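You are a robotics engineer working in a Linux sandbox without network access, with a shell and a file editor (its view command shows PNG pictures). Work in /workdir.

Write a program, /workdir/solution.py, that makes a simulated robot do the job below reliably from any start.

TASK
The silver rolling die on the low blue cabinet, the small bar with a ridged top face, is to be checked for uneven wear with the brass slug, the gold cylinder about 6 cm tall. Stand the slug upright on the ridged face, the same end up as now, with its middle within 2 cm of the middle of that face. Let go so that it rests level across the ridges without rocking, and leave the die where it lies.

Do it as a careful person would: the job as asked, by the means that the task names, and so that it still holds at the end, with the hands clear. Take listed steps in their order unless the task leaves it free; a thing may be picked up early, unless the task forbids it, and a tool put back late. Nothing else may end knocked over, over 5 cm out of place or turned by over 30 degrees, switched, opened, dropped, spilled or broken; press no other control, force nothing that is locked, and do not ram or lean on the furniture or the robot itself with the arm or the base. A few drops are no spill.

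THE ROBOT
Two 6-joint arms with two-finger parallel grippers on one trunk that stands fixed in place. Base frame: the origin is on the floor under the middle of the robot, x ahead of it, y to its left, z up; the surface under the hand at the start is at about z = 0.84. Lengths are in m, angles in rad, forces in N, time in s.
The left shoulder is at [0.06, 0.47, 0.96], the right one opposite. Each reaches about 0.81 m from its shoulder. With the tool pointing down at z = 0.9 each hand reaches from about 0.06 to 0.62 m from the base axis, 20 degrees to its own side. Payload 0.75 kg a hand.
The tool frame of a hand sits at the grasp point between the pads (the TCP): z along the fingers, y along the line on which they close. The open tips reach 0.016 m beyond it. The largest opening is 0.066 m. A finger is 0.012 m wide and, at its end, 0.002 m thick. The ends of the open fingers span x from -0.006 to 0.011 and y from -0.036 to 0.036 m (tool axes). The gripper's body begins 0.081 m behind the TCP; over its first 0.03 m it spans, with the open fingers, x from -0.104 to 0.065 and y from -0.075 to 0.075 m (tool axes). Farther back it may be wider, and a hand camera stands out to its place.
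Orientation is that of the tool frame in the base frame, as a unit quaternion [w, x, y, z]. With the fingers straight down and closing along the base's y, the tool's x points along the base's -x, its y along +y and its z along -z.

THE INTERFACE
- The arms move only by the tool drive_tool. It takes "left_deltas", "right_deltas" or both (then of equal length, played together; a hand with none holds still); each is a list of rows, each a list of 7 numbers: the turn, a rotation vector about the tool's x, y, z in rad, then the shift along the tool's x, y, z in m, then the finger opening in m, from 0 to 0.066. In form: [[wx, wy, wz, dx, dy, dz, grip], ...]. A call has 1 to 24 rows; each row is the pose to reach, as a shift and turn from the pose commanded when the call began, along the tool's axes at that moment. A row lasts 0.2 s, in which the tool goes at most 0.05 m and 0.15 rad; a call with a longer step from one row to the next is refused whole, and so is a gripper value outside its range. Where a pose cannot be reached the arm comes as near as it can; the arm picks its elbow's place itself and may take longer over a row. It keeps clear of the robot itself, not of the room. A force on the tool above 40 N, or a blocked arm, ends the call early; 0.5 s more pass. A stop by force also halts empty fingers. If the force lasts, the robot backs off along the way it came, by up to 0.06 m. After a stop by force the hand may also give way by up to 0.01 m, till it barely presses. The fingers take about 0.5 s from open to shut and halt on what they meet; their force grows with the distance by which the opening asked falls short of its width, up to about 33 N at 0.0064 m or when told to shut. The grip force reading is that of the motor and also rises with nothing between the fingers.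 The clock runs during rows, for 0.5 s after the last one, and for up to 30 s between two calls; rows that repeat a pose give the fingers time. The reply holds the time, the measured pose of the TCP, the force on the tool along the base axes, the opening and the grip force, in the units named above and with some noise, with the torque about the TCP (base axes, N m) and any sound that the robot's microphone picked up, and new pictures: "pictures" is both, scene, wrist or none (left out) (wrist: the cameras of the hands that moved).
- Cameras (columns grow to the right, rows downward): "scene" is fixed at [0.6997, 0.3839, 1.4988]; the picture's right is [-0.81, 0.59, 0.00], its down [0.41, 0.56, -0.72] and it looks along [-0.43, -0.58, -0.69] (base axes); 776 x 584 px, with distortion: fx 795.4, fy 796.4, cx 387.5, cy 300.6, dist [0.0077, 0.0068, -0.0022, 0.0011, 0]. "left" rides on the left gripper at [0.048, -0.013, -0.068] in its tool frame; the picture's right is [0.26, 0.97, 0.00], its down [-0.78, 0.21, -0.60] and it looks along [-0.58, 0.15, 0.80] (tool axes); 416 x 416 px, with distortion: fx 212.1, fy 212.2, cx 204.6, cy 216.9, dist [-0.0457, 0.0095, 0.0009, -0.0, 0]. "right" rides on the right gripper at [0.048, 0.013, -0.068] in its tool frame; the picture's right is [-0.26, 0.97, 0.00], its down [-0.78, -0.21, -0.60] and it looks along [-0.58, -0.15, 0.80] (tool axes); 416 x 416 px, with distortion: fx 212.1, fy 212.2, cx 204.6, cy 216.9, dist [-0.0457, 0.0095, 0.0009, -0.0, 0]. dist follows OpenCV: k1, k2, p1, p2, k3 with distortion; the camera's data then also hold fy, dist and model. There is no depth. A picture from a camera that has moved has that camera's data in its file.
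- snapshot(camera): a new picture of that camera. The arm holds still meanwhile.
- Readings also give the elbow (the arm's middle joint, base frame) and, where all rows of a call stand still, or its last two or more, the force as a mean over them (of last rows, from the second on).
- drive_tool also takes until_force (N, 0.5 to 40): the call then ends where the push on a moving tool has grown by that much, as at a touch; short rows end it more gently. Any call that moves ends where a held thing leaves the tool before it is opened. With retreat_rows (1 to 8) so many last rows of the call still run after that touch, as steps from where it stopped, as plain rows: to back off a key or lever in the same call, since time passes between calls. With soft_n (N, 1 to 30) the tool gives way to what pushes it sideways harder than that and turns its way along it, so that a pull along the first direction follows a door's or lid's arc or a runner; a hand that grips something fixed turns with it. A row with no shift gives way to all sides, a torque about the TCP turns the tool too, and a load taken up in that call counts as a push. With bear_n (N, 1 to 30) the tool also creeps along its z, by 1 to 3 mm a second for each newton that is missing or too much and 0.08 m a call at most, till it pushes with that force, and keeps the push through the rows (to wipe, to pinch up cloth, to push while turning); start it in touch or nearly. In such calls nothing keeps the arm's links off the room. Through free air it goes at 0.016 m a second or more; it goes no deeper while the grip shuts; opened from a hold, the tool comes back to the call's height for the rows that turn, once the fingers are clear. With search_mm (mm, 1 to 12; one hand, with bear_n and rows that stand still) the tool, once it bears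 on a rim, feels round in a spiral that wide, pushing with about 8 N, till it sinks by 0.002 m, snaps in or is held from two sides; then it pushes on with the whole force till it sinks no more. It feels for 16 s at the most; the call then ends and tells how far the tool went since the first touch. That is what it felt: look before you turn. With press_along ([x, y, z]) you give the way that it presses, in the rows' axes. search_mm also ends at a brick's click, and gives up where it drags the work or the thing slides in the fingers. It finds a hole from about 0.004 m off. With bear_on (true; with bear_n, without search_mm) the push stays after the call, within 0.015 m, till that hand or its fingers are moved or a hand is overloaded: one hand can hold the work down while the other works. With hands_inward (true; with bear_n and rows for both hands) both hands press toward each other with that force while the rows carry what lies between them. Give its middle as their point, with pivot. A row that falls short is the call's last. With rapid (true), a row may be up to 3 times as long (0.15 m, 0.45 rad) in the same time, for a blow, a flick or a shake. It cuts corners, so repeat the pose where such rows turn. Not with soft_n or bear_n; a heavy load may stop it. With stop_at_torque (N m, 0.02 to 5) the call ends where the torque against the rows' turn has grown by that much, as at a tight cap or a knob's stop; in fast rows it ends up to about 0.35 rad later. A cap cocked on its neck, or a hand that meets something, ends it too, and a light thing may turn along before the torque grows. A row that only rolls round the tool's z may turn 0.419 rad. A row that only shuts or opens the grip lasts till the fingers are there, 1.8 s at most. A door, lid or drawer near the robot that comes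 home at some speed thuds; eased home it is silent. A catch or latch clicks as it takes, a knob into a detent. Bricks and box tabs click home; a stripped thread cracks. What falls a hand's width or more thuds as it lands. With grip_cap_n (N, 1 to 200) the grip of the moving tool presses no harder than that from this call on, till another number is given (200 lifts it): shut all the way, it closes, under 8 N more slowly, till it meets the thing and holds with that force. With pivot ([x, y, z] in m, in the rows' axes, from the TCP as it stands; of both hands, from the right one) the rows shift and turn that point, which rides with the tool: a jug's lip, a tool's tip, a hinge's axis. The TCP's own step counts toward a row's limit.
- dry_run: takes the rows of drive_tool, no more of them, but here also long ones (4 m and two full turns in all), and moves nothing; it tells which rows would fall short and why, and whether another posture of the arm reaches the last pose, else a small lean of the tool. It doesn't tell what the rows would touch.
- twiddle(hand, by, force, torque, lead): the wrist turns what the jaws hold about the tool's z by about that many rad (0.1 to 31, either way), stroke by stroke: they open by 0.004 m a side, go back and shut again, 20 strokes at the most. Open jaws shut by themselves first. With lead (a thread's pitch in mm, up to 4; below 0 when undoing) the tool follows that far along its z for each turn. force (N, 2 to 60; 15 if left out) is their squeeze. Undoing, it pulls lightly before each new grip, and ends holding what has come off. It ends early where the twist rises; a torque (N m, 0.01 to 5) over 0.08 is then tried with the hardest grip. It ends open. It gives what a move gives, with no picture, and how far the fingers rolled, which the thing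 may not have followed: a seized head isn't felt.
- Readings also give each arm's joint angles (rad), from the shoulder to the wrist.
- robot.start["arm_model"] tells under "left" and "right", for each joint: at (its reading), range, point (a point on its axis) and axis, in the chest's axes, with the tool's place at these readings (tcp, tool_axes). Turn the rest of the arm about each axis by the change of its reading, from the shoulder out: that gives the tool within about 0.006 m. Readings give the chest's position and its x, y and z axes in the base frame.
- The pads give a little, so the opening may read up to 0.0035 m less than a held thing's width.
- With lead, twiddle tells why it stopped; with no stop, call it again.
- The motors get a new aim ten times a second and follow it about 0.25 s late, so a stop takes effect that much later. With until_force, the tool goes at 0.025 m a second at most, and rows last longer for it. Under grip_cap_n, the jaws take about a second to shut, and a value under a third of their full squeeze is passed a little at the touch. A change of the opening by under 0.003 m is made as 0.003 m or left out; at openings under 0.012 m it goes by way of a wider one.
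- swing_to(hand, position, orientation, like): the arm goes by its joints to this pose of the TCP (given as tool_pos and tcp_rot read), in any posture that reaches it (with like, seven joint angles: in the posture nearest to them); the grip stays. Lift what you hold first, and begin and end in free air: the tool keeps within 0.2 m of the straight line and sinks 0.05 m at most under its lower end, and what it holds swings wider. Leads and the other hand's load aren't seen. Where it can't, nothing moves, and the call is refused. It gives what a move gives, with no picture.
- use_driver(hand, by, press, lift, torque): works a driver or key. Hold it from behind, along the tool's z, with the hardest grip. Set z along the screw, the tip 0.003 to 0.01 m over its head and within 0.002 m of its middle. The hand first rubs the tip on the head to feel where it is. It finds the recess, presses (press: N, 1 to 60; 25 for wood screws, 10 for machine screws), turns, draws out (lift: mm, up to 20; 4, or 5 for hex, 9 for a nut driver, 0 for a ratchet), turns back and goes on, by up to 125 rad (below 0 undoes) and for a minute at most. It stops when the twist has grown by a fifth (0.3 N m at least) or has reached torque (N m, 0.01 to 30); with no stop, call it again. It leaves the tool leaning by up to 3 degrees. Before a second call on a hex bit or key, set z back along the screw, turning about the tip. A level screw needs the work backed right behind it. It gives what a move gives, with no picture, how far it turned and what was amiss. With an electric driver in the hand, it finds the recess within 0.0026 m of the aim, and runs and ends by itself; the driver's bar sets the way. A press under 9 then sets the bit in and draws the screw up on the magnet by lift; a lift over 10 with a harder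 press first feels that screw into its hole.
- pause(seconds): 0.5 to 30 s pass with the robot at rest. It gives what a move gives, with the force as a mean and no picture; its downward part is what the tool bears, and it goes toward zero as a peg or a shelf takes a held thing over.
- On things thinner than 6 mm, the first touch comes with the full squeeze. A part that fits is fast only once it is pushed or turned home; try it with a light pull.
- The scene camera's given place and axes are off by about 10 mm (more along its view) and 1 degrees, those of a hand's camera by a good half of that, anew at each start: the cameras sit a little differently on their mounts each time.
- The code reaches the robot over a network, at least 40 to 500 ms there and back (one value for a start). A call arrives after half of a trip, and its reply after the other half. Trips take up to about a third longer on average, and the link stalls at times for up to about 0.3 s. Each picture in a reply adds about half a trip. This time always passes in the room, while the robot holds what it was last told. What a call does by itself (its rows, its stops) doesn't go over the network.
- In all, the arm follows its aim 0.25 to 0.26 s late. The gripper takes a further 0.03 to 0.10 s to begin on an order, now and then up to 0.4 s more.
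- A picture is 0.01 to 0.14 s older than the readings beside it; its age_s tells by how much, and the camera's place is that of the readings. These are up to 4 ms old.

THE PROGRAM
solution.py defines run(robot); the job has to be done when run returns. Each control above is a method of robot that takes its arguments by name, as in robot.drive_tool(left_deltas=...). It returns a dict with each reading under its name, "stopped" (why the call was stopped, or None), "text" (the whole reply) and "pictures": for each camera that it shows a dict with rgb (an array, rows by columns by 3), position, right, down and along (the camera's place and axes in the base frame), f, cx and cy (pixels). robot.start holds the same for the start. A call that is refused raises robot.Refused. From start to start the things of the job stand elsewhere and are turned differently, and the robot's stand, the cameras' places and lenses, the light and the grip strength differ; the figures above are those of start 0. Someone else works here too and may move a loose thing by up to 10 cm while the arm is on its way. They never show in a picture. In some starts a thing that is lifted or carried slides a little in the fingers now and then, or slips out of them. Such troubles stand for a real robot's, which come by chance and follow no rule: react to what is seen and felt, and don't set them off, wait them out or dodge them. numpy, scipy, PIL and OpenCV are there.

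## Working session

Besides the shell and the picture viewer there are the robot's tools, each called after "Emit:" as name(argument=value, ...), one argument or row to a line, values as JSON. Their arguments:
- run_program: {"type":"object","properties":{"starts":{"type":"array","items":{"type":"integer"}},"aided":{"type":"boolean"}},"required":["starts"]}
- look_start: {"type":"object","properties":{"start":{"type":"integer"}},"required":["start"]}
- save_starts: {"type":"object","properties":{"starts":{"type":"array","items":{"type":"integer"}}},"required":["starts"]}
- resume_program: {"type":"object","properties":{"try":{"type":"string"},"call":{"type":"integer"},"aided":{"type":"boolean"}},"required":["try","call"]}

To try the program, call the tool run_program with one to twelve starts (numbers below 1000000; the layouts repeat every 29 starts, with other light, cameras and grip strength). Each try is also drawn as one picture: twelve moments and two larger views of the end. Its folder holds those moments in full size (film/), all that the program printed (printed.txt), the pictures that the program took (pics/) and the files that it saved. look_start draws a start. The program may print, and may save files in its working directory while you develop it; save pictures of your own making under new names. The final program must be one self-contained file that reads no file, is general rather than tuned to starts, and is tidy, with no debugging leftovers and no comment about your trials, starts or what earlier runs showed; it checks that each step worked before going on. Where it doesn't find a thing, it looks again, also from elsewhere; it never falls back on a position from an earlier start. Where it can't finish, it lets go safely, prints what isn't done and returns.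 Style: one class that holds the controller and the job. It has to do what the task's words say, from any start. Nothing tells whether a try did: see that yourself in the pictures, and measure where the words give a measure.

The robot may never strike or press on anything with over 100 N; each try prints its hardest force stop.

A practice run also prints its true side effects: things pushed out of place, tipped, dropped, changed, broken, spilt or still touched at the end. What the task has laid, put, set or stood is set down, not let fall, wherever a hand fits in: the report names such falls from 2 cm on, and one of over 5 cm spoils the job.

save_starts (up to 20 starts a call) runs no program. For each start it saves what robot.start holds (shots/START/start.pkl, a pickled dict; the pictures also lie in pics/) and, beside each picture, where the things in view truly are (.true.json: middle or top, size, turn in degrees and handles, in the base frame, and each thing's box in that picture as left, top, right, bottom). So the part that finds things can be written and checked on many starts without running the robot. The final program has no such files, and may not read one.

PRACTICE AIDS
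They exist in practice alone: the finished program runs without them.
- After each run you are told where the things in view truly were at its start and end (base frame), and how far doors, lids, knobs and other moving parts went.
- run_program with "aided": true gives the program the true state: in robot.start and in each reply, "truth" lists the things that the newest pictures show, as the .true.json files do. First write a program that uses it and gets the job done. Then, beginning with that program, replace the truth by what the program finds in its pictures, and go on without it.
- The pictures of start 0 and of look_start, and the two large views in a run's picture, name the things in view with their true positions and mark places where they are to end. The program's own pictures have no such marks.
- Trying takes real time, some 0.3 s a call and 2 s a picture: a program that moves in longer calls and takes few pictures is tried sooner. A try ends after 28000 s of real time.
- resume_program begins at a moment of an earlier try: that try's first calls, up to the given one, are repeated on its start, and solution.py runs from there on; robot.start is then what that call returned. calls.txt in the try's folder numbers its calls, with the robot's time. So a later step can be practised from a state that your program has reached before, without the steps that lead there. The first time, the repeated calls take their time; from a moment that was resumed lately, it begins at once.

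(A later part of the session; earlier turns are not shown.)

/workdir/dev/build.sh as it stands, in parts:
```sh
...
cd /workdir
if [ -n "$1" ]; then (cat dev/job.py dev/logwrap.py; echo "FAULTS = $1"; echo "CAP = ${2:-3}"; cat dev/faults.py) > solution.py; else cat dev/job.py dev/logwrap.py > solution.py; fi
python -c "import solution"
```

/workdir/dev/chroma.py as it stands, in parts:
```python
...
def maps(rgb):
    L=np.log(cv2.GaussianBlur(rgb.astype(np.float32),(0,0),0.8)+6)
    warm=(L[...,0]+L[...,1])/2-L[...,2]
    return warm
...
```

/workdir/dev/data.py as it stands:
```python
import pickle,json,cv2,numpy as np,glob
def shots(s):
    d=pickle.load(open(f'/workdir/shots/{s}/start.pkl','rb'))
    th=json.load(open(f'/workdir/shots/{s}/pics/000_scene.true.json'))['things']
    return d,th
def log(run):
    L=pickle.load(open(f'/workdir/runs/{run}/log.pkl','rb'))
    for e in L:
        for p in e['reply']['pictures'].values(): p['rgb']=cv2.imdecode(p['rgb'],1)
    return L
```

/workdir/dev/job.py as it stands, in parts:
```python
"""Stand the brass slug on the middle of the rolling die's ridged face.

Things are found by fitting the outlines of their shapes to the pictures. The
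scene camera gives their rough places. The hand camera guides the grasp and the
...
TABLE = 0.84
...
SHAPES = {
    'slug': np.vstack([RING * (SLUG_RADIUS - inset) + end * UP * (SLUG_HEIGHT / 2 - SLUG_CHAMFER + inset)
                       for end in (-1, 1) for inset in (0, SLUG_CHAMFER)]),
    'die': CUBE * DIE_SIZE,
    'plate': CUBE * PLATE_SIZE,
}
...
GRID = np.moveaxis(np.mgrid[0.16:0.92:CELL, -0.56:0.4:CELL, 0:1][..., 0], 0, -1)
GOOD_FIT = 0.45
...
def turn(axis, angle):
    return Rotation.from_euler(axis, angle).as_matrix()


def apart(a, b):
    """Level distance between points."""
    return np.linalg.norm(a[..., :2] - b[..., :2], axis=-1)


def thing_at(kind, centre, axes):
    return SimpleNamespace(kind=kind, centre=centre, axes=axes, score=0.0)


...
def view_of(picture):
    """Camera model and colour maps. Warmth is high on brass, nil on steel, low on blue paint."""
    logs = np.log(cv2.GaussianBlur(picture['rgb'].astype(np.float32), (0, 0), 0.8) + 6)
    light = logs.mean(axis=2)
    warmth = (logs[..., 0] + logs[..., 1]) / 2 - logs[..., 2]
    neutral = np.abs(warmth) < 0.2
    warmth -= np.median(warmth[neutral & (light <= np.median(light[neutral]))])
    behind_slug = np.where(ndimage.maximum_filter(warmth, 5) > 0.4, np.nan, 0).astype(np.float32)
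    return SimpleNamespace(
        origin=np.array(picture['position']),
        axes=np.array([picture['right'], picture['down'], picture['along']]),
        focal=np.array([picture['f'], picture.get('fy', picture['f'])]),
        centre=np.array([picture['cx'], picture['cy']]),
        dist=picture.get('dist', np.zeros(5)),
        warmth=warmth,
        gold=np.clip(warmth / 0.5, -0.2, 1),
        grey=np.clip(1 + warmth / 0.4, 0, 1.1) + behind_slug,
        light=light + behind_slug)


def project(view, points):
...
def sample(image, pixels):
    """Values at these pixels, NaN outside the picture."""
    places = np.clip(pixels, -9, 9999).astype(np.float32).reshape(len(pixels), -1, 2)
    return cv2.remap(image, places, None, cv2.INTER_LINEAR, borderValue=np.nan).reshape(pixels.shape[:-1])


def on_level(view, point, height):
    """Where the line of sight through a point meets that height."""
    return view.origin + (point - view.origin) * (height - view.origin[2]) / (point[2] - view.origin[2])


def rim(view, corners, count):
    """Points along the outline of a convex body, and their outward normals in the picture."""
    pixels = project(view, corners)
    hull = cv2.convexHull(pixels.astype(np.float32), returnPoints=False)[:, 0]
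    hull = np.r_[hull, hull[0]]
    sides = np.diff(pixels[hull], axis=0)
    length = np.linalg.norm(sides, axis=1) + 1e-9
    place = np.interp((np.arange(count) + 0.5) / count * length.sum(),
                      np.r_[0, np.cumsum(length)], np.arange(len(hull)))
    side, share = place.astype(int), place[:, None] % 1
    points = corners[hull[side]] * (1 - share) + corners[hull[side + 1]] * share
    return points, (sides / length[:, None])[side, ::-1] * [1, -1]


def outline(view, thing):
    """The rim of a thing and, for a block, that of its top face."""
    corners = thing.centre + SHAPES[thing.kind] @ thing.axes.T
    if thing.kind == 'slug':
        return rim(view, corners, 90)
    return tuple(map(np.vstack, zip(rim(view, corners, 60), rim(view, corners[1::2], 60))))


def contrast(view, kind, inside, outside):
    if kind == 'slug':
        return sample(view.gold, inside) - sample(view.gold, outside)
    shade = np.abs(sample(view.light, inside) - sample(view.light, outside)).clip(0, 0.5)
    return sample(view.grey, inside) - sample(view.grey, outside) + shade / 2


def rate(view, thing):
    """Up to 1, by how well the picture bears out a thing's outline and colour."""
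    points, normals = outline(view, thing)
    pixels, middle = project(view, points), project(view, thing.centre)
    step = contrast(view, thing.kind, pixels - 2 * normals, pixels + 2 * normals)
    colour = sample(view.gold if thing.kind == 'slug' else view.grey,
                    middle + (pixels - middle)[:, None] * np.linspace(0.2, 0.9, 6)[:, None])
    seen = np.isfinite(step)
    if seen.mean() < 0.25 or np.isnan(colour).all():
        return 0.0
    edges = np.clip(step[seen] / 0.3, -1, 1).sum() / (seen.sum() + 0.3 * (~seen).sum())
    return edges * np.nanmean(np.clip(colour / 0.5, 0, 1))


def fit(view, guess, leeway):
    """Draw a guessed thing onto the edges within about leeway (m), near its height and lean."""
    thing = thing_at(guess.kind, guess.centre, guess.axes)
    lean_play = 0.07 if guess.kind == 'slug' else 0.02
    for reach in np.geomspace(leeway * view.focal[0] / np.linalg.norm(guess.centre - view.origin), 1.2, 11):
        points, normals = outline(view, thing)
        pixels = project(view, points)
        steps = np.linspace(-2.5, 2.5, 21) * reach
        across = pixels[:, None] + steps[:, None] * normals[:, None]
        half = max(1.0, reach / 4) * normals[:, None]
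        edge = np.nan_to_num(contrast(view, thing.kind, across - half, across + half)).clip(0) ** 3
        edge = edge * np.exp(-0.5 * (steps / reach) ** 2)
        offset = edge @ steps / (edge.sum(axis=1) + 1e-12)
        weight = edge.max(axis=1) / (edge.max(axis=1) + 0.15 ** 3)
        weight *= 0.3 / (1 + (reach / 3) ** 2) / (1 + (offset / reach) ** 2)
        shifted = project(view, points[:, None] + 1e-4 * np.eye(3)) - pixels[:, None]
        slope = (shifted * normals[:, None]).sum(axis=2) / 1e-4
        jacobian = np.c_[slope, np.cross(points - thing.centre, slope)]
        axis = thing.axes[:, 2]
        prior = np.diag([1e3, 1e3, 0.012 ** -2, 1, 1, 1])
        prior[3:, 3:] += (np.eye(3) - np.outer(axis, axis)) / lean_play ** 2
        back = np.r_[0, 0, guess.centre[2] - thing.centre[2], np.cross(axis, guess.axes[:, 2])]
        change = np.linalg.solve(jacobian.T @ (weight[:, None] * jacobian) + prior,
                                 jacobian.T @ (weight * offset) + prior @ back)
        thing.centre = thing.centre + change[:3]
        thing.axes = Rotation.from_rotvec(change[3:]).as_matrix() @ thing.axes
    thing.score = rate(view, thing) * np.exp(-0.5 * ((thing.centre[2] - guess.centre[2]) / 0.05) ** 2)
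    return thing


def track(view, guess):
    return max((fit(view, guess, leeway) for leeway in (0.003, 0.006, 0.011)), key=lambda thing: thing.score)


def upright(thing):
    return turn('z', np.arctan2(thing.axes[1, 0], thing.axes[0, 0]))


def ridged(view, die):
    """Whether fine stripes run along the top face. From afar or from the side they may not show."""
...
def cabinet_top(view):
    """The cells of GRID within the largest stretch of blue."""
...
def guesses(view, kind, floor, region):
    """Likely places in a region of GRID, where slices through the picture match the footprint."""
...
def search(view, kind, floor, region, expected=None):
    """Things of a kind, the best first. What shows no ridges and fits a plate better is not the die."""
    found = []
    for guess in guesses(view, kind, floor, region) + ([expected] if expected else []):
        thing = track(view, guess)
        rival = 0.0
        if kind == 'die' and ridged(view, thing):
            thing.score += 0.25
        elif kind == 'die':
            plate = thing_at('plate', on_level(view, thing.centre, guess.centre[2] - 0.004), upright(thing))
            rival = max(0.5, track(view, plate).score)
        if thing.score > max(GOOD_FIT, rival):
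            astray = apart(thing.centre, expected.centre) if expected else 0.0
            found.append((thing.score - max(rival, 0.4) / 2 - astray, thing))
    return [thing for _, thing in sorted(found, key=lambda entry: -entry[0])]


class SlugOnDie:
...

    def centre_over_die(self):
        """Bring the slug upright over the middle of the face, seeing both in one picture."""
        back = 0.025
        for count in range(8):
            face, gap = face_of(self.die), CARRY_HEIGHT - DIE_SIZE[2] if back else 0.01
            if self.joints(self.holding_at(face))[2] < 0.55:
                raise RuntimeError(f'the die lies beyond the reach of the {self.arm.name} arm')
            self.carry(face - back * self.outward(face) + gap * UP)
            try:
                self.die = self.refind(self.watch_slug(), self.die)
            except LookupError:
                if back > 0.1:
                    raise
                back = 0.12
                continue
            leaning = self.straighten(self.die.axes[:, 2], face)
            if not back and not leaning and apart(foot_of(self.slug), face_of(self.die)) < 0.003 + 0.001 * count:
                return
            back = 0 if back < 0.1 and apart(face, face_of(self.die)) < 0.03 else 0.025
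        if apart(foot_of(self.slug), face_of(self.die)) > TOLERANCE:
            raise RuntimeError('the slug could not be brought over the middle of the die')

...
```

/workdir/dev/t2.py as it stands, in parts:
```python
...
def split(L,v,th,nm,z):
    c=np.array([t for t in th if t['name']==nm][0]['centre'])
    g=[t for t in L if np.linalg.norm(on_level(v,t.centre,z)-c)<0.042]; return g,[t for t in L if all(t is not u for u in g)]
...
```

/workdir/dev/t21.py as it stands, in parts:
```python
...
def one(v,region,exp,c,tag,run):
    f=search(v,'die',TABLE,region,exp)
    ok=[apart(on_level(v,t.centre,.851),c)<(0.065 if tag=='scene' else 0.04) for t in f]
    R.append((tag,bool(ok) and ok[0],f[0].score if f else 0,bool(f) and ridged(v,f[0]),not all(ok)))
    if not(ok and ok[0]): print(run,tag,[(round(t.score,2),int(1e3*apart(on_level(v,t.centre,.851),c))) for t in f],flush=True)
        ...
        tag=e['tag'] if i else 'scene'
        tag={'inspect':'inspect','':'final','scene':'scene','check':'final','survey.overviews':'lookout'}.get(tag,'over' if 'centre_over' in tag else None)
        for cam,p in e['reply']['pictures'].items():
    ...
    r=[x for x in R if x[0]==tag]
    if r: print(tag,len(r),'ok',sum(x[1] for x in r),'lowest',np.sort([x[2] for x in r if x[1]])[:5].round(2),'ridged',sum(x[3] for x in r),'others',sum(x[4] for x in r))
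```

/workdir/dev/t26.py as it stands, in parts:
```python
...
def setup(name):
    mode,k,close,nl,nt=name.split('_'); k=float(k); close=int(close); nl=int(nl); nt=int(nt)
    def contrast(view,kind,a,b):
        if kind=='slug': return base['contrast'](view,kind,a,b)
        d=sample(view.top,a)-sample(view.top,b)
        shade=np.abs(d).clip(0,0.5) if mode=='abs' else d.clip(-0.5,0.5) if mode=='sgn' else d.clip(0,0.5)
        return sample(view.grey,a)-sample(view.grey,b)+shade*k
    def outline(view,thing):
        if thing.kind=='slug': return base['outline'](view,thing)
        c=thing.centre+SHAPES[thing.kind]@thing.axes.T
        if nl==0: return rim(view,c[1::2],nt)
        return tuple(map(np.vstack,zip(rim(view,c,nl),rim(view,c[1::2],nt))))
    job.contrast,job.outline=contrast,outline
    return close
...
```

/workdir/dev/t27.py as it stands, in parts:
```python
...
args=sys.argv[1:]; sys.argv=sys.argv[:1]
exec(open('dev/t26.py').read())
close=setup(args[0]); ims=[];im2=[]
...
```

View /workdir/dev/s.png

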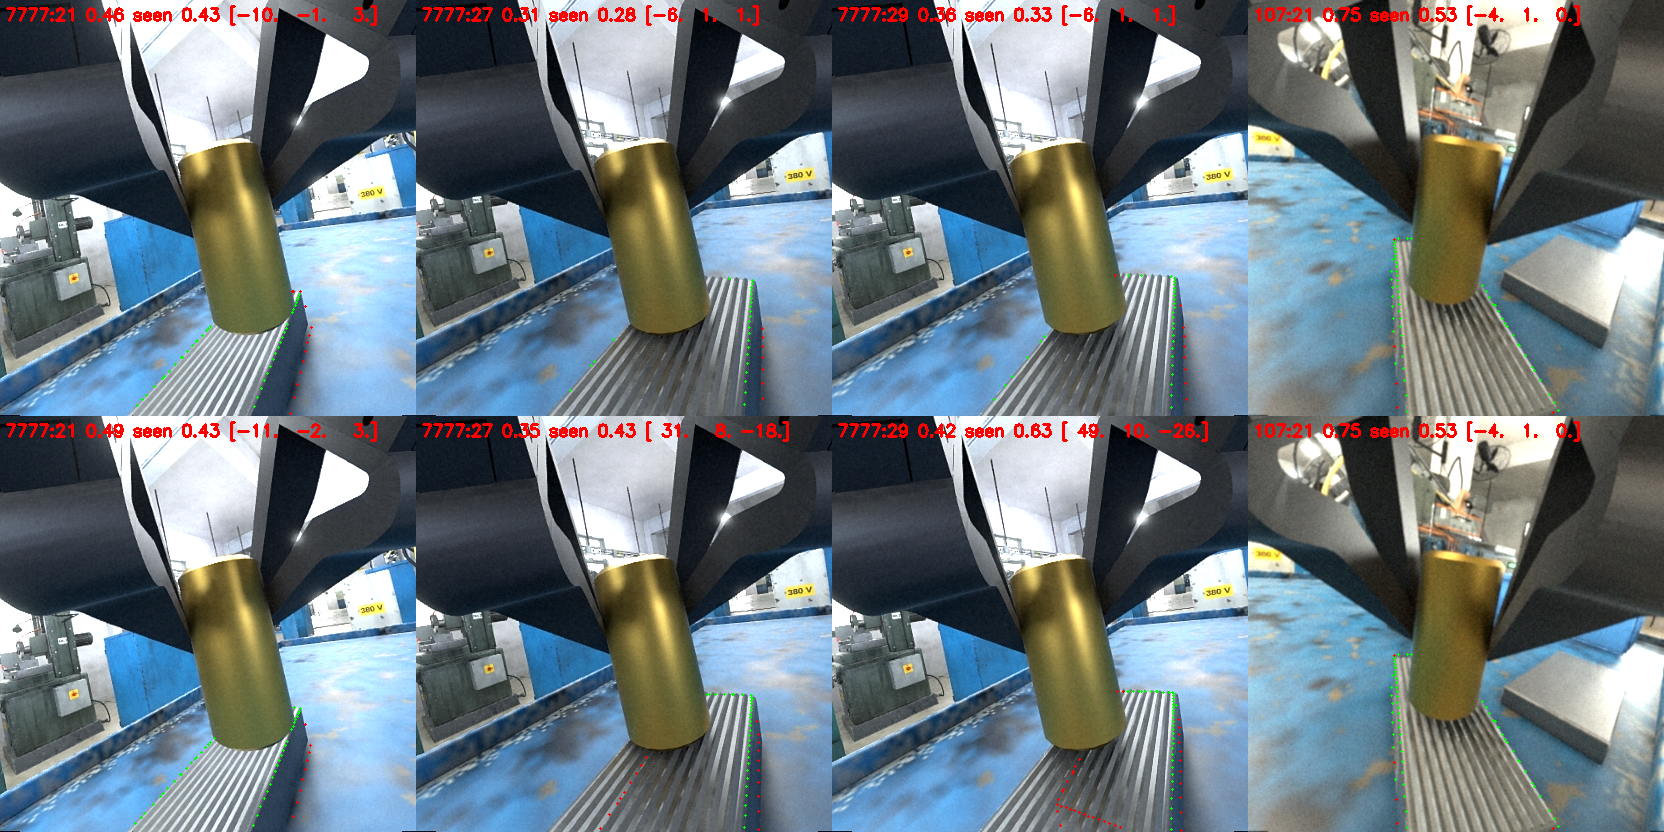

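```bash
cd /workdir && python - <<'EOF'
s=open('dev/t26.py').read()
s=s.replace("mode,k,close,nl,nt=name.split('_');","mode,k,close,nl,nt,rm,un=name.split('_'); un=float(un);")
s=s.replace("    job.contrast,job.outline=contrast,outline","""    def rate(view, thing):
        points, normals = outline(view, thing)
        if rm=='top' and thing.kind!='slug': points,normals=points[nl:],normals[nl:]
        pixels, middle = project(view, points), project(view, thing.centre if rm!='top' or thing.kind=='slug' else points.mean(0))
        step = contrast(view, thing.kind, pixels - 2 * normals, pixels + 2 * normals)
        colour = sample(view.gold if thing.kind == 'slug' else view.grey, middle + (pixels - middle)[:, None] * np.linspace(0.2, 0.9, 6)[:, None])
        seen = np.isfinite(step)
        if seen.mean() < 0.2 or np.isnan(colour).all(): return 0.0
        edges = np.clip(step[seen] / 0.3, 0 if rm=='nn' else -1, 1).sum() / (seen.sum() + un * (~seen).sum())
        return edges * np.nanmean(np.clip(colour / 0.5, 0, 1))
    job.contrast,job.outline,job.rate=contrast,outline,rate""")
open('dev/t26.py','w').write(s)
EOF
export OMP_NUM_THREADS=1 OPENBLAS_NUM_THREADS=1; time (python dev/t26.py pos_1_7_40_80_top_0.3 pos_1_7_40_80_top_0.15 pos_1_7_40_80_nn_0.15 pos_0.7_7_40_80_top_0.15 > /tmp/a.txt 2>&1 & python dev/t26.py pos_1_7_40_80_all_0.15 pos_1_5_40_80_top_0.15 pos_1_7_60_60_top_0.15 pos_1_7_40_80_nn_0.3 > /tmp/b.txt 2>&1; wait); cat /tmp/a.txt /tmp/b.txt
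```

```text
pos_1_7_40_80_top_0.3 n 88 best err [2.6 6.2] >8: 2 tracked>8: 2 score [0.61 0.75 0.87] margin [0.03 0.2  0.31 0.65] [('107', 21, 10), ('7777', 21, 10)]
pos_1_7_40_80_top_0.15 n 88 best err [2.6 6.2] >8: 2 tracked>8: 2 score [0.74 0.83 0.93] margin [0.14 0.25 0.33 0.67] [('107', 21, 10), ('7777', 21, 10)]
pos_1_7_40_80_nn_0.15 n 88 best err [2.6 6.4] >8: 4 tracked>8: 2 score [0.58 0.69 0.87] margin [0.05 0.18 0.29 0.46] [('107', 21, 10), ('7777', 21, 10), ('7777', 27, 8), ('7777', 32, 10)]
pos_0.7_7_40_80_top_0.15 n 88 best err [2.8 6.8] >8: 2 tracked>8: 2 score [0.77 0.83 0.93] margin [0.03 0.27 0.36 0.8 ] [('107', 21, 11), ('7777', 21, 10)]
pos_1_7_40_80_all_0.15 n 88 best err [2.7 6.9] >8: 6 tracked>8: 2 score [0.46 0.59 0.86] margin [-0.02  0.15  0.27  0.46] [('107', 21, 10), ('7777', 21, 10), ('7777', 27, 8), ('7777', 29, 12), ('7777', 32, 10), ('7777', 52, 9)]
pos_1_5_40_80_top_0.15 n 88 best err [2.6 5.9] >8: 2 tracked>8: 1 score [0.75 0.83 0.93] margin [0.05 0.26 0.32 0.62] [('7777', 21, 10), ('7777', 29, 9)]
pos_1_7_60_60_top_0.15 n 88 best err [2.4 5.4] >8: 1 tracked>8: 2 score [0.75 0.82 0.93] margin [0.08 0.24 0.32 0.6 ] [('7777', 21, 12)]
pos_1_7_40_80_nn_0.3 n 88 best err [2.6 6.4] >8: 4 tracked>8: 2 score [0.46 0.63 0.81] margin [0.   0.18 0.28 0.45] [('107', 21, 10), ('7777', 21, 10), ('7777', 27, 8), ('7777', 32, 10)]
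real	1m23.323s
user	2m44.096s
sys	0m0.284s
```

```bash
cd /workdir && python - <<'EOF'
s=open('dev/job.py').read()
def rep(a,b):
    global s
    assert s.count(a)==1,(s.count(a),a)
    s=s.replace(a,b)
def between(a,b,new):
    global s
    i=s.index(a); j=s.index(b,i); s=s[:i]+new+s[j:]
between("def outline(view","def fit(",'''def outline(view, thing, whole):
    """The rim of the slug or of a block's top face. A block's sides mirror the cabinet, and show less well."""
    corners = thing.centre + SHAPES[thing.kind] @ thing.axes.T
    if thing.kind == 'slug':
        return rim(view, corners, 90)
    rims = [rim(view, part, 60) for part in ([corners[1::2], corners] if whole else [corners[1::2]])]
    return tuple(map(np.vstack, zip(*rims)))


def contrast(view, kind, inside, outside):
    if kind == 'slug':
        return sample(view.gold, inside) - sample(view.gold, outside)
    shine = (sample(view.gloss, inside) - sample(view.gloss, outside)).clip(0, 0.5)
    return sample(view.grey, inside) - sample(view.grey, outside) + 0.8 * shine


def rate(view, thing):
    """Up to 1, by how well the picture bears out a thing's outline and colour."""
    points, normals = outline(view, thing, whole=False)
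    pixels, middle = project(view, points), project(view, points.mean(axis=0))
    step = contrast(view, thing.kind, pixels - 2 * normals, pixels + 2 * normals)
    colour = sample(view.gold if thing.kind == 'slug' else view.grey,
                    middle + (pixels - middle)[:, None] * np.linspace(0.2, 0.9, 6)[:, None])
    seen = np.isfinite(step)
    if seen.mean() < 0.2 or np.isnan(colour).all():
        return 0.0
    edges = np.clip(step[seen] / 0.3, -1, 1).sum() / (seen.sum() + 0.2 * (~seen).sum())
    return edges * np.nanmean(np.clip(colour / 0.5, 0, 1))


''')
rep("        points, normals = outline(view, thing)\n","        points, normals = outline(view, thing, whole=True)\n")
rep("        light=light + behind_slug)","""        light=light + behind_slug,
        gloss=ndimage.grey_closing(light, 7) + behind_slug)""")
rep('''    """Camera model and colour maps. Warmth is high on brass, nil on steel, low on blue paint."""''',
'''    """Camera model and colour maps.

    Warmth is high on brass, nil on steel and low on blue paint. Gloss is the light without fine grooves.
    """''')
open('dev/job.py','w').write(s)
EOF
sed -i "s/R.append((tag,bool(ok) and ok\[0\],f\[0\].score if f else 0,bool(f) and ridged(v,f\[0\]),not all(ok)))/R.append((tag,bool(ok) and ok[0],f[0].score if f else 0,bool(f) and ridged(v,f[0]),not all(ok),max([t.score for t,k in zip(f,ok) if not k],default=0),run))/; s/'others',sum(x\[4\] for x in r))/'others',sum(x[4] for x in r),sorted([(round(float(x[5]),2),round(float(x[2]),2),x[6][4:]) for x in r])[-3:])/; s/tag={'inspect':'inspect',/tag={'inspect.look_at':'inspect','look_at':'final','inspect':'inspect',/" dev/t21.py
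export OMP_NUM_THREADS=1 OPENBLAS_NUM_THREADS=1; (python dev/t21.py 0 011,012,013,014,016,017 > /tmp/a.txt 2>&1 & python dev/t21.py 1 011,012,013,014,016,017 > /tmp/b.txt 2>&1; wait); cat /tmp/a.txt /tmp/b.txt
```

```text
016_start399018 over []
scene 46 ok 46 lowest [0.9  0.9  0.92 0.93 0.93] ridged 17 others 25 [(0.74, 1.23, 'start117'), (0.84, 1.12, '32'), (0.87, 1.0, '10')]
inspect 26 ok 26 lowest [0.9  0.93 0.93 0.94 0.94] ridged 1 others 14 [(0.69, 1.0, 'start399018'), (0.71, 0.99, 'start122'), (0.82, 0.98, 'start110')]
over 25 ok 24 lowest [0.72 0.74 0.84 0.85 0.95] ridged 21 others 13 [(0.66, 1.17, 'start14'), (0.67, 0.72, 'start116'), (0.89, 1.15, 'start112')]
final 25 ok 25 lowest [0.78 0.86 0.91 0.92 0.93] ridged 7 others 12 [(0.69, 0.94, 'start120'), (0.72, 0.92, 'start655321'), (0.91, 0.93, 'start124')]
lookout 2 ok 2 lowest [0.94 0.99] ridged 0 others 1 [(0.0, 0.99, 'start120'), (0.6, 0.94, 'start7777')]
shot11 scene [(np.float64(0.84), 434), (np.float64(0.97), 12), (np.float64(0.53), 208)]
scene 46 ok 45 lowest [0.66 0.88 0.91 0.93 0.93] ridged 12 others 22 [(0.83, 0.94, '13'), (0.84, 0.84, '11'), (0.87, 0.98, '39')]
inspect 26 ok 26 lowest [0.86 0.91 0.93 0.94 0.96] ridged 3 others 15 [(0.79, 0.98, 'start418236'), (0.87, 0.91, 'start582113'), (0.92, 0.99, 'start107')]
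over 26 ok 26 lowest [0.76 0.84 0.84 0.88 0.88] ridged 18 others 14 [(0.75, 0.95, 'start121'), (0.85, 0.9, 'start582113'), (0.87, 0.84, 'start119')]
final 25 ok 25 lowest [0.79 0.88 0.9  0.9  0.91] ridged 5 others 8 [(0.72, 0.91, 'start125'), (0.79, 1.13, 'start116'), (0.84, 0.95, 'start418236')]
```

```bash
cd /workdir && cat > dev/t28.py <<'EOF'
import sys,cv2,numpy as np,os,pickle,glob
sys.path.insert(0,'/workdir/dev')
from data import *
from job import *
truth={s:[t for t in shots(s)[1] if t['name']=='rolling die'][0] for s in range(29)}
ims=[]
for a in sys.argv[1:]:
    s,want=a.split(':'); s=int(s); T=truth[s%29]; c=np.array(T['centre']); g=thing_at('die',c,turn('z',np.radians(T['yaw'])))
    if want=='shot':
        p=shots(s)[0]['pictures']['scene']; v=view_of(p); f=search(v,'die',TABLE,cabinet_top(v))
    else:
        run=os.path.basename(sorted(glob.glob(f'runs/01[123467]_start{s}'))[0])
        for i,e in enumerate(log(run)):
            tag={'inspect.look_at':'inspect','look_at':'final','inspect':'inspect','':'final','check':'final'}.get(e['tag'],'over' if 'centre_over' in e['tag'] else None)
            if i and tag==want and e['reply']['pictures']: break
        p=list(e['reply']['pictures'].values())[0]; v=view_of(p); f=search(v,'die',TABLE,apart(GRID,c)<0.15,g)
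        f=f or [track(v,g)]
    im=p['rgb'][:,:,::-1].copy(); txt=[]
    for k,t in enumerate(f[:3]):
        pl=track(v,thing_at('plate', on_level(v, t.centre, 0.847), upright(t)))
        for th,col in ((t,[(0,255,0),(0,0,255),(255,0,255)][k]),(pl,(0,255,255))):
            for q in project(v,outline(v,th,True)[0]): cv2.circle(im,tuple(np.round(q).astype(int)),1 if th is t else 0,col,-1)
        txt.append('%.2f/%.2f z%d'%(t.score,pl.score,t.centre[2]*1e3))
    im=cv2.resize(im[:,60:644],(416,416),interpolation=cv2.INTER_AREA) if want=='shot' else im[::-1,::-1].copy()
    for k,x in enumerate([a]+txt): cv2.putText(im,x,(5,20+20*k),0,0.6,(0,0,255),2)
    ims.append(im)
cv2.imwrite('/workdir/dev/s.png',np.vstack([np.hstack(ims[i:i+4]) for i in range(0,len(ims),4)]))
EOF
python dev/t28.py 11:shot 10:shot 107:inspect 582113:inspect 399018:over 119:over 124:final 582113:over
```

```text
(no output)
```

View /workdir/dev/s.png

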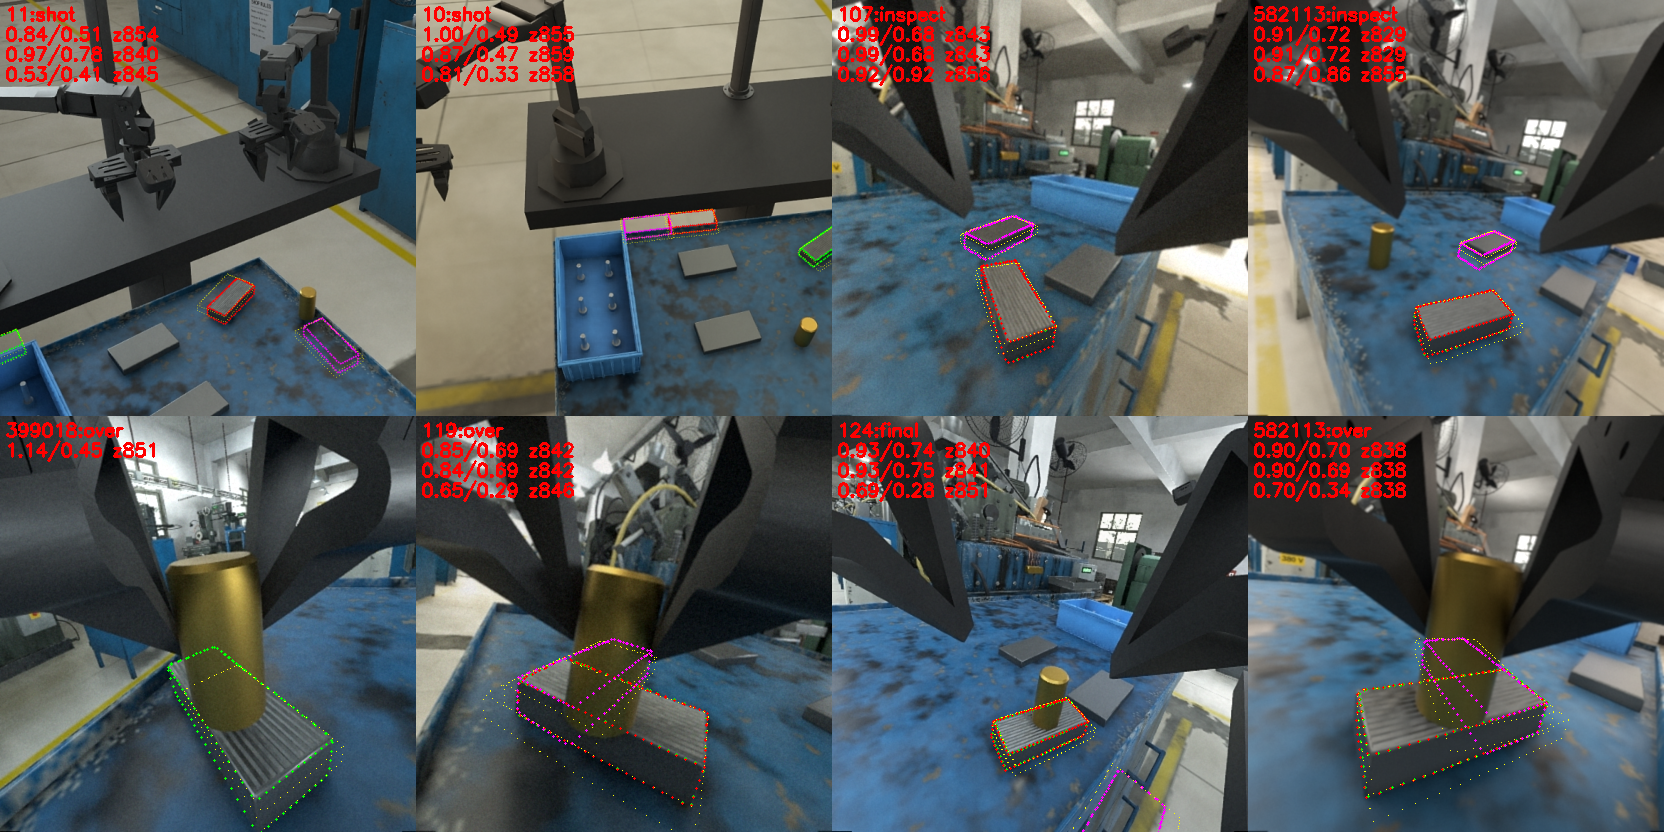

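```bash
cd /workdir && cat > dev/t29.py <<'EOF'
# builds the view set once
import sys,cv2,numpy as np,os,pickle
sys.path.insert(0,'/workdir/dev')
from data import *
from job import *
truth={s:[t for t in shots(s)[1] if t['name']=='rolling die'][0] for s in range(29)}
V=[]; done=set()
for run in sorted(os.listdir('runs'))[::-1]:
    if run[:3] not in ('011','012','013','014','016','017','018','019'): continue
    L=pickle.load(open(f'runs/{run}/log.pkl','rb')); s=int(run[9:]); T=truth[s%29]; seen=set()
    for i,e in enumerate(L):
        tag=e['tag'] if i else 'scene'
        tag={'inspect.look_at':'inspect','look_at':'final','inspect':'inspect','':'final','scene':'scene','check':'final','survey.overviews':'lookout'}.get(tag,'over' if 'centre_over' in tag else None)
        for cam,p in e['reply']['pictures'].items():
            if tag is None or (s,tag) in done or (tag=='scene')!=(cam=='scene'): continue
            done.add((s,tag)); V.append(dict(s=s,tag=tag,pic=p,c=np.array(T['centre']),yaw=np.radians(T['yaw']),i=i,run=run))
for s in range(40):
    if (s,'scene') in done: continue
    p=shots(s)[0]['pictures']['scene']; T=truth[s%29]
    V.append(dict(s=s,tag='scene',pic=dict(p,rgb=cv2.imencode('.png',np.ascontiguousarray(p['rgb']))[1]),c=np.array(T['centre']),yaw=np.radians(T['yaw']),i=0,run='shot'))
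for j,o in enumerate(pickle.load(open('dev/over.pkl','rb'))):
    if o['held'] and (j%3==0 or '7777' in o['run']): V.append(dict(s=int(o['run'][9:]),tag='close',pic=o['pic'],c=o['die'],yaw=o['yaw'],i=o['i'],run=o['run']))
pickle.dump(V,open('dev/views.pkl','wb')); print(len(V))
EOF
python dev/t29.py
cat > dev/t30.py <<'EOF'
# candidates with raw features, for a variant of the fit
import sys,cv2,numpy as np,pickle
sys.path.insert(0,'/workdir/dev')
import job
from job import *
name=sys.argv[1]; k,cap,space=name.split('_'); k=float(k); cap=float(cap)
src=open('dev/job.py').read()
src=src.replace(".clip(0, 0.5)\n    return sample(view.grey, inside) - sample(view.grey, outside) + 0.8 * shine",f".clip(0, {cap})\n    return sample(view.grey, inside) - sample(view.grey, outside) + {k} * shine")
if space=='3d': src=src.replace("""    place = np.interp((np.arange(count) + 0.5) / count * length.sum(),
                      np.r_[0, np.cumsum(length)], np.arange(len(hull)))""","""    way = np.r_[0, np.cumsum(np.linalg.norm(np.diff(corners[hull], axis=0), axis=1))]
    place = np.interp((np.arange(count) + 0.5) / count * way[-1], way, np.arange(len(hull)))""")
src=src.replace("0.2 * (~seen)","0.3 * (~seen)") if space=='3d' else src
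exec(src)
def feat(v,t,z):
    pts,nr=outline(v,t,True); px=project(v,pts); st=contrast(v,t.kind,px-2*nr,px+2*nr)
    low=((pts-t.centre)@t.axes)[:,2]<SHAPES[t.kind][:,2].max()-0.001
    sur=sample(v.grey,px[60:,None]+nr[60:,None]*np.array([3,5,8])[:,None])
    return dict(s=t.score,dz=t.centre[2]-z,seen=np.isfinite(st[:60]).mean(),low=np.nanmean(np.clip(st[low]/.3,0,1)) if np.isfinite(st[low]).any() else 0.5,
        sur=np.nanmean(np.clip((1-sur)/0.4,0,1)) if np.isfinite(sur).any() else 0)
rng=np.random.default_rng(0); out=[]
for o in pickle.load(open('dev/views.pkl','rb')):
    v=view_of(dict(o['pic'],rgb=cv2.imdecode(o['pic']['rgb'],1))); tag=o['tag']
    g=thing_at('die',o['c']+np.r_[rng.normal(0,{'inspect':0.02,'close':0.003}.get(tag,0.006),2),0],turn('z',o['yaw']))
    far=tag in('scene','lookout'); floor=g.centre[2]-0.011; C=[]
    for q in guesses(v,'die',floor,cabinet_top(v) if far else apart(GRID,g.centre)<0.15)+([] if far else [g]):
        t=track(v,q)
        if t.score<0.3: continue
        pl=track(v,thing_at('plate',on_level(v,t.centre,q.centre[2]-0.004),upright(t)))
        C.append(dict(d=feat(v,t,q.centre[2]),p=feat(v,pl,q.centre[2]-.004),rg=ridged(v,t),astray=0 if far else apart(t.centre,g.centre),
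            err=apart(t.centre,o['c']) if tag=='close' else apart(on_level(v,t.centre,.851),o['c'])))
    out.append(dict(s=o['s'],tag=tag,i=o['i'],C=C))
pickle.dump(out,open(f'dev/c_{name}.pkl','wb'))
EOF
export OMP_NUM_THREADS=1 OPENBLAS_NUM_THREADS=1; time (python dev/t30.py 0.8_0.5_3d 2>&1 | tail -3 & python dev/t30.py 0.8_0.25_3d 2>&1 | tail -3; wait)
```

```text
252
real	2m0.347s
user	3m55.757s
sys	0m0.686s
```

```bash
cd /workdir && cat > dev/t31.py <<'EOF'
import pickle,numpy as np,sys
LIM=dict(scene=0.065,lookout=0.05,inspect=0.04,over=0.03,final=0.03,close=0.0125)
def ev(O,wl,ws,rw,aw,floor=0.5,show=False):
    f=lambda x:x['s']*(1-wl+wl*x['low'])*(1-ws+ws*min(1,x['sur']/0.7))
    line=''
    for tags in (('scene','lookout'),('inspect','final'),('over','close')):
        gap=[];acc=[];fal=[]
        for o in O:
            if o['tag'] not in tags: continue
            T=[];F=[]
            for c in o['C']:
                s=f(c['d'])+.25*c['rg']; r=0 if c['rg'] else max(floor,f(c['p']))
                (T if c['err']<LIM[o['tag']] else F).append((s-max(r,.4)*rw-aw*c['astray'],s-max(.45,r)))
            t=max(T,default=(-1,-1)); F=[x for x in F if x[1]>0]
            acc.append((t[1],o['s'],o['i'])); gap.append((t[0]-max(F,default=(0,))[0],o['s'],o['i'])); fal.append(len(F)>0)
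        line+=' | acc %s gap %s f%.2f'%(np.sort([a[0] for a in acc])[:3].round(2),np.sort([a[0] for a in gap])[:3].round(2),np.mean(fal))
        if show: print(tags,[x[1:] for x in sorted(acc)[:3]],[x[1:] for x in sorted(gap)[:3]])
    print(wl,ws,rw,aw,line)
if __name__=='__main__':
  for n in sys.argv[1:]:
    O=pickle.load(open(f'dev/c_{n}.pkl','rb')); print(n)
    for wl,ws,rw,aw in ((0,0,.5,1),(0,0,.5,2.5),(0,0,.25,2.5),(.2,0,.25,2.5),(0,.5,.25,2.5),(0,1,.25,2.5),(.2,.5,.25,2.5)): ev(O,wl,ws,rw,aw)
    ev(O,0,.5,.25,2.5,show=True)
EOF
python dev/t31.py 0.8_0.5_3d 0.8_0.25_3d
```

```text
0.8_0.5_3d
0 0 0.5 1  | acc [0.15 0.15 0.16] gap [0.08 0.11 0.11] f0.48 | acc [-1.    0.06  0.07] gap [-1.49  0.1   0.12] f0.50 | acc [0.05 0.12 0.13] gap [0.22 0.3  0.3 ] f0.52
0 0 0.5 2.5  | acc [0.15 0.15 0.16] gap [0.08 0.11 0.11] f0.48 | acc [-1.    0.06  0.07] gap [-1.45  0.18  0.24] f0.50 | acc [0.05 0.12 0.13] gap [0.34 0.37 0.41] f0.52
0 0 0.25 2.5  | acc [0.15 0.15 0.16] gap [0.11 0.13 0.15] f0.48 | acc [-1.    0.06  0.07] gap [-1.65  0.23  0.31] f0.50 | acc [0.05 0.12 0.13] gap [0.35 0.41 0.41] f0.52
0.2 0 0.25 2.5  | acc [0.14 0.17 0.18] gap [0.14 0.15 0.2 ] f0.32 | acc [-1.    0.14  0.17] gap [-1.67  0.24  0.38] f0.35 | acc [0.2  0.22 0.25] gap [0.38 0.42 0.5 ] f0.27
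0 0.5 0.25 2.5  | acc [0.15 0.15 0.16] gap [0.18 0.18 0.2 ] f0.42 | acc [-1.    0.06  0.07] gap [-1.65  0.23  0.31] f0.47 | acc [0.05 0.12 0.13] gap [0.35 0.41 0.41] f0.48
0 1 0.25 2.5  | acc [0.15 0.15 0.16] gap [0.18 0.21 0.22] f0.37 | acc [-1.    0.06  0.07] gap [-1.65  0.23  0.31] f0.42 | acc [0.05 0.12 0.13] gap [0.35 0.41 0.41] f0.48
0.2 0.5 0.25 2.5  | acc [0.14 0.17 0.18] gap [0.2  0.21 0.23] f0.27 | acc [-1.    0.14  0.17] gap [-1.67  0.24  0.38] f0.30 | acc [0.2  0.22 0.25] gap [0.38 0.42 0.5 ] f0.26
('scene', 'lookout') [(37, 0), (105, 0), (111, 0)] [(29, 0), (11, 0), (121, 0)]
('inspect', 'final') [(113, 27), (109, 24), (50321, 26)] [(113, 27), (110, 3), (149, 29)]
('over', 'close') [(118, 17), (13, 17), (976543, 17)] [(117, 18), (7777, 56), (119, 43)]
0 0.5 0.25 2.5  | acc [0.15 0.15 0.16] gap [0.18 0.18 0.2 ] f0.42 | acc [-1.    0.06  0.07] gap [-1.65  0.23  0.31] f0.47 | acc [0.05 0.12 0.13] gap [0.35 0.41 0.41] f0.48
0.8_0.25_3d
0 0 0.5 1  | acc [0.14 0.15 0.15] gap [0.08 0.09 0.13] f0.44 | acc [-1.    0.06  0.07] gap [-1.49  0.08  0.12] f0.46 | acc [0.05 0.12 0.13] gap [0.   0.19 0.23] f0.53
0 0 0.5 2.5  | acc [0.14 0.15 0.15] gap [0.08 0.09 0.13] f0.44 | acc [-1.    0.06  0.07] gap [-1.45  0.14  0.26] f0.46 | acc [0.05 0.12 0.13] gap [0.01 0.24 0.31] f0.53
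0 0 0.25 2.5  | acc [0.14 0.15 0.15] gap [0.11 0.15 0.16] f0.44 | acc [-1.    0.06  0.07] gap [-1.65  0.21  0.31] f0.46 | acc [0.05 0.12 0.13] gap [0.01 0.24 0.3 ] f0.53
0.2 0 0.25 2.5  | acc [0.13 0.15 0.17] gap [0.12 0.21 0.21] f0.30 | acc [-1.    0.13  0.17] gap [-1.67  0.23  0.41] f0.33 | acc [0.19 0.22 0.23] gap [0.03 0.2  0.38] f0.31
0 0.5 0.25 2.5  | acc [0.14 0.15 0.15] gap [0.18 0.19 0.2 ] f0.39 | acc [-1.    0.06  0.07] gap [-1.65  0.21  0.31] f0.42 | acc [0.05 0.12 0.13] gap [0.01 0.24 0.3 ] f0.51
0 1 0.25 2.5  | acc [0.14 0.15 0.15] gap [0.2  0.21 0.23] f0.35 | acc [-1.    0.06  0.07] gap [-1.65  0.21  0.31] f0.36 | acc [0.05 0.12 0.13] gap [0.01 0.24 0.3 ] f0.49
0.2 0.5 0.25 2.5  | acc [0.13 0.15 0.17] gap [0.19 0.21 0.24] f0.24 | acc [-1.    0.13  0.17] gap [-1.67  0.23  0.41] f0.25 | acc [0.19 0.22 0.23] gap [0.03 0.2  0.38] f0.29
('scene', 'lookout') [(37, 0), (105, 0), (120, 32)] [(11, 0), (7777, 13), (121, 0)]
('inspect', 'final') [(113, 27), (109, 24), (50321, 26)] [(113, 27), (110, 3), (149, 29)]
('over', 'close') [(118, 17), (13, 17), (976543, 17)] [(104, 17), (7777, 21), (149, 18)]
0 0.5 0.25 2.5  | acc [0.14 0.15 0.15] gap [0.18 0.19 0.2 ] f0.39 | acc [-1.    0.06  0.07] gap [-1.65  0.21  0.31] f0.42 | acc [0.05 0.12 0.13] gap [0.01 0.24 0.3 ] f0.51
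```

```bash
cd /workdir && python - <<'EOF'
s=open('dev/job.py').read()
def rep(a,b):
    global s
    assert s.count(a)==1,(s.count(a),a)
    s=s.replace(a,b)
def between(a,b,new):
    global s
    i=s.index(a); j=s.index(b,i); s=s[:i]+new+s[j:]
between("def rim(view","def fit(",'''def rim(view, corners, count):
    """Points along the outline of a convex body, and their outward normals in the picture."""
    pixels = project(view, corners)
    hull = cv2.convexHull(pixels.astype(np.float32), returnPoints=False)[:, 0]
    hull = np.r_[hull, hull[0]]
    way = np.r_[0, np.cumsum(np.linalg.norm(np.diff(corners[hull], axis=0), axis=1))]
    place = np.interp((np.arange(count) + 0.5) / count * way[-1], way, np.arange(len(hull)))
    side, share = place.astype(int), place[:, None] % 1
    points = corners[hull[side]] * (1 - share) + corners[hull[side + 1]] * share
    normals = np.diff(pixels[hull], axis=0)[side, ::-1] * [1, -1]
    return points, normals / (np.linalg.norm(normals, axis=1, keepdims=True) + 1e-9)


def rims(view, thing):
    """The slug's rim; for a block, that of its top face and that of the whole."""
    corners = thing.centre + SHAPES[thing.kind] @ thing.axes.T
    if thing.kind == 'slug':
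        return [rim(view, corners, 90)]
    return [rim(view, corners[1::2], 60), rim(view, corners, 60)]


def contrast(view, kind, inside, outside):
    if kind == 'slug':
        return sample(view.gold, inside) - sample(view.gold, outside)
    shine = (sample(view.gloss, inside) - sample(view.gloss, outside)).clip(0, 0.5)
    return sample(view.grey, inside) - sample(view.grey, outside) + 0.8 * shine


def rate(view, thing):
    """Up to 1, by how well the picture bears out a thing's outline and colour.

    A block's sides mirror the blue top, so that its top face counts the most.
    """
    def sharpness(points, normals, least):
        pixels = project(view, points)
        step = np.clip(contrast(view, thing.kind, pixels - 2 * normals, pixels + 2 * normals) / 0.3, least, 1)
        return np.nansum(step) / np.where(np.isnan(step), 0.3, 1).sum()

    outlines = rims(view, thing)
    points = outlines[0][0]
    inside = np.linspace(points, points.mean(axis=0), 11)[1:-2]
    colour = sample(view.gold if thing.kind == 'slug' else view.grey, project(view, inside))
    if np.isnan(colour).all():
        return 0.0
    edges = sharpness(*outlines[0], least=-1) * (0.6 + 0.4 * sharpness(*outlines[-1], least=0))
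    return edges * np.nanmean(np.clip(colour / 0.5, 0, 1))


''')
rep("points, normals = outline(view, thing, whole=True)","points, normals = map(np.vstack, zip(*rims(view, thing)))")
rep("thing.score - max(rival, 0.4) / 2 - astray","thing.score - rival / 4 - 2.5 * astray")
rep("""        rival = 0.0
""","""        rival = GOOD_FIT
""")
rep("rival = max(0.5, track(view, plate).score)","rival = max(rival, track(view, plate).score)")
rep("if thing.score > max(GOOD_FIT, rival):","if thing.score > rival:")
open('dev/job.py','w').write(s)
t=open('dev/t30.py').read()
a=t.index("name=sys.argv"); b=t.index("rng=np")
t=t[:a]+"""name=sys.argv[1]; part=int(sys.argv[2])
def feat(v,t,z): return dict(s=t.score,low=1,sur=1)
"""+t[b:].replace("pickle.load(open('dev/views.pkl','rb')):","pickle.load(open('dev/views.pkl','rb'))[part::2]:").replace("c_{name}.pkl","c_{name}{part}.pkl")
open('dev/t32.py','w').write(t)
open('dev/t33.py','w').write("""import sys,pickle
sys.path.insert(0,'dev')
from t31 import *
O=sum((pickle.load(open(f'dev/c_{sys.argv[1]}{p}.pkl','rb')) for p in (0,1)),[])
ev(O,0,0,.25,2.5,floor=0.45,show=True)
for tag in LIM:
    T=[max([(c['d']['s'],c['err']) for c in o['C'] if c['err']<LIM[tag]],default=(0,0)) for o in O if o['tag']==tag]
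    F=[max([c['d']['s']+.25*c['rg'] for c in o['C'] if c['err']>LIM[tag] and (c['rg'] or c['d']['s']>c['p']['s'])],default=0) for o in O if o['tag']==tag]
    print(tag,len(T),np.sort([t[0] for t in T])[:6].round(2),'err',np.percentile([t[1]*1e3 for t in T],[50,90,100]).round(1),'false',np.sort(F)[-6:].round(2))
""")
EOF
export OMP_NUM_THREADS=1 OPENBLAS_NUM_THREADS=1; time (python dev/t32.py a 0 2>&1 | tail -3 & python dev/t32.py a 1 2>&1 | tail -3; wait); python dev/t33.py a; grep -A3 "^#27 " runs/01*_start113/out.txt | cut -c1-150
```

```text
('scene', 'lookout') [(37, 0), (120, 32), (11, 0)] [(7777, 13), (13, 0), (39, 0)]
('inspect', 'final') [(113, 27), (149, 29), (731004, 3)] [(113, 27), (110, 3), (118, 27)]
('over', 'close') [(178, 22), (118, 17), (13, 17)] [(7777, 21), (7777, 56), (7777, 61)]
0 0 0.25 2.5  | acc [0.13 0.16 0.2 ] gap [0.16 0.19 0.22] f0.32 | acc [-1.    0.12  0.13] gap [-1.69  0.38  0.42] f0.33 | acc [0.19 0.2  0.24] gap [0.18 0.36 0.41] f0.26
scene 77 [0.58 0.76 0.77 0.78 0.82 0.82] err [13.8 31.5 58.3] false [0.65 0.66 0.68 0.7  0.7  0.71]
lookout 2 [0.89 0.97] err [11.9 14.3 14.9] false [0.36 0.72]
inspect 40 [0.68 0.75 0.82 0.84 0.87 0.9 ] err [11.1 18.4 30.4] false [0.54 0.56 0.59 0.67 0.7  0.72]
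over 40 [0.48 0.52 0.56 0.63 0.64 0.65] err [ 9.  15.1 27.4] false [0.51 0.52 0.53 0.54 0.55 0.81]
final 40 [0.   0.65 0.7  0.72 0.73 0.76] err [ 9.5 16.9 20.1] false [0.61 0.64 0.64 0.65 0.69 0.89]
close 53 [0.51 0.51 0.52 0.52 0.53 0.54] err [ 2.4  5.7 12.2] false [0.55 0.56 0.56 0.59 0.62 0.68]
#27 41.9 check r w65.9 F17 slug [518 -28 892] t0 die [519 -28 851] t0
     saw slug [503 -39 881] lean [ 1.8 -0.1] yaw -62 score 1.00 
     saw die [503 -38 837] lean [ 0.2 -0.7] yaw 109 score 0.95 
Done: the slug stands on the die, 3 mm from the middle of its face.
real	0m57.260s
user	1m51.815s
sys	0m0.428s
```

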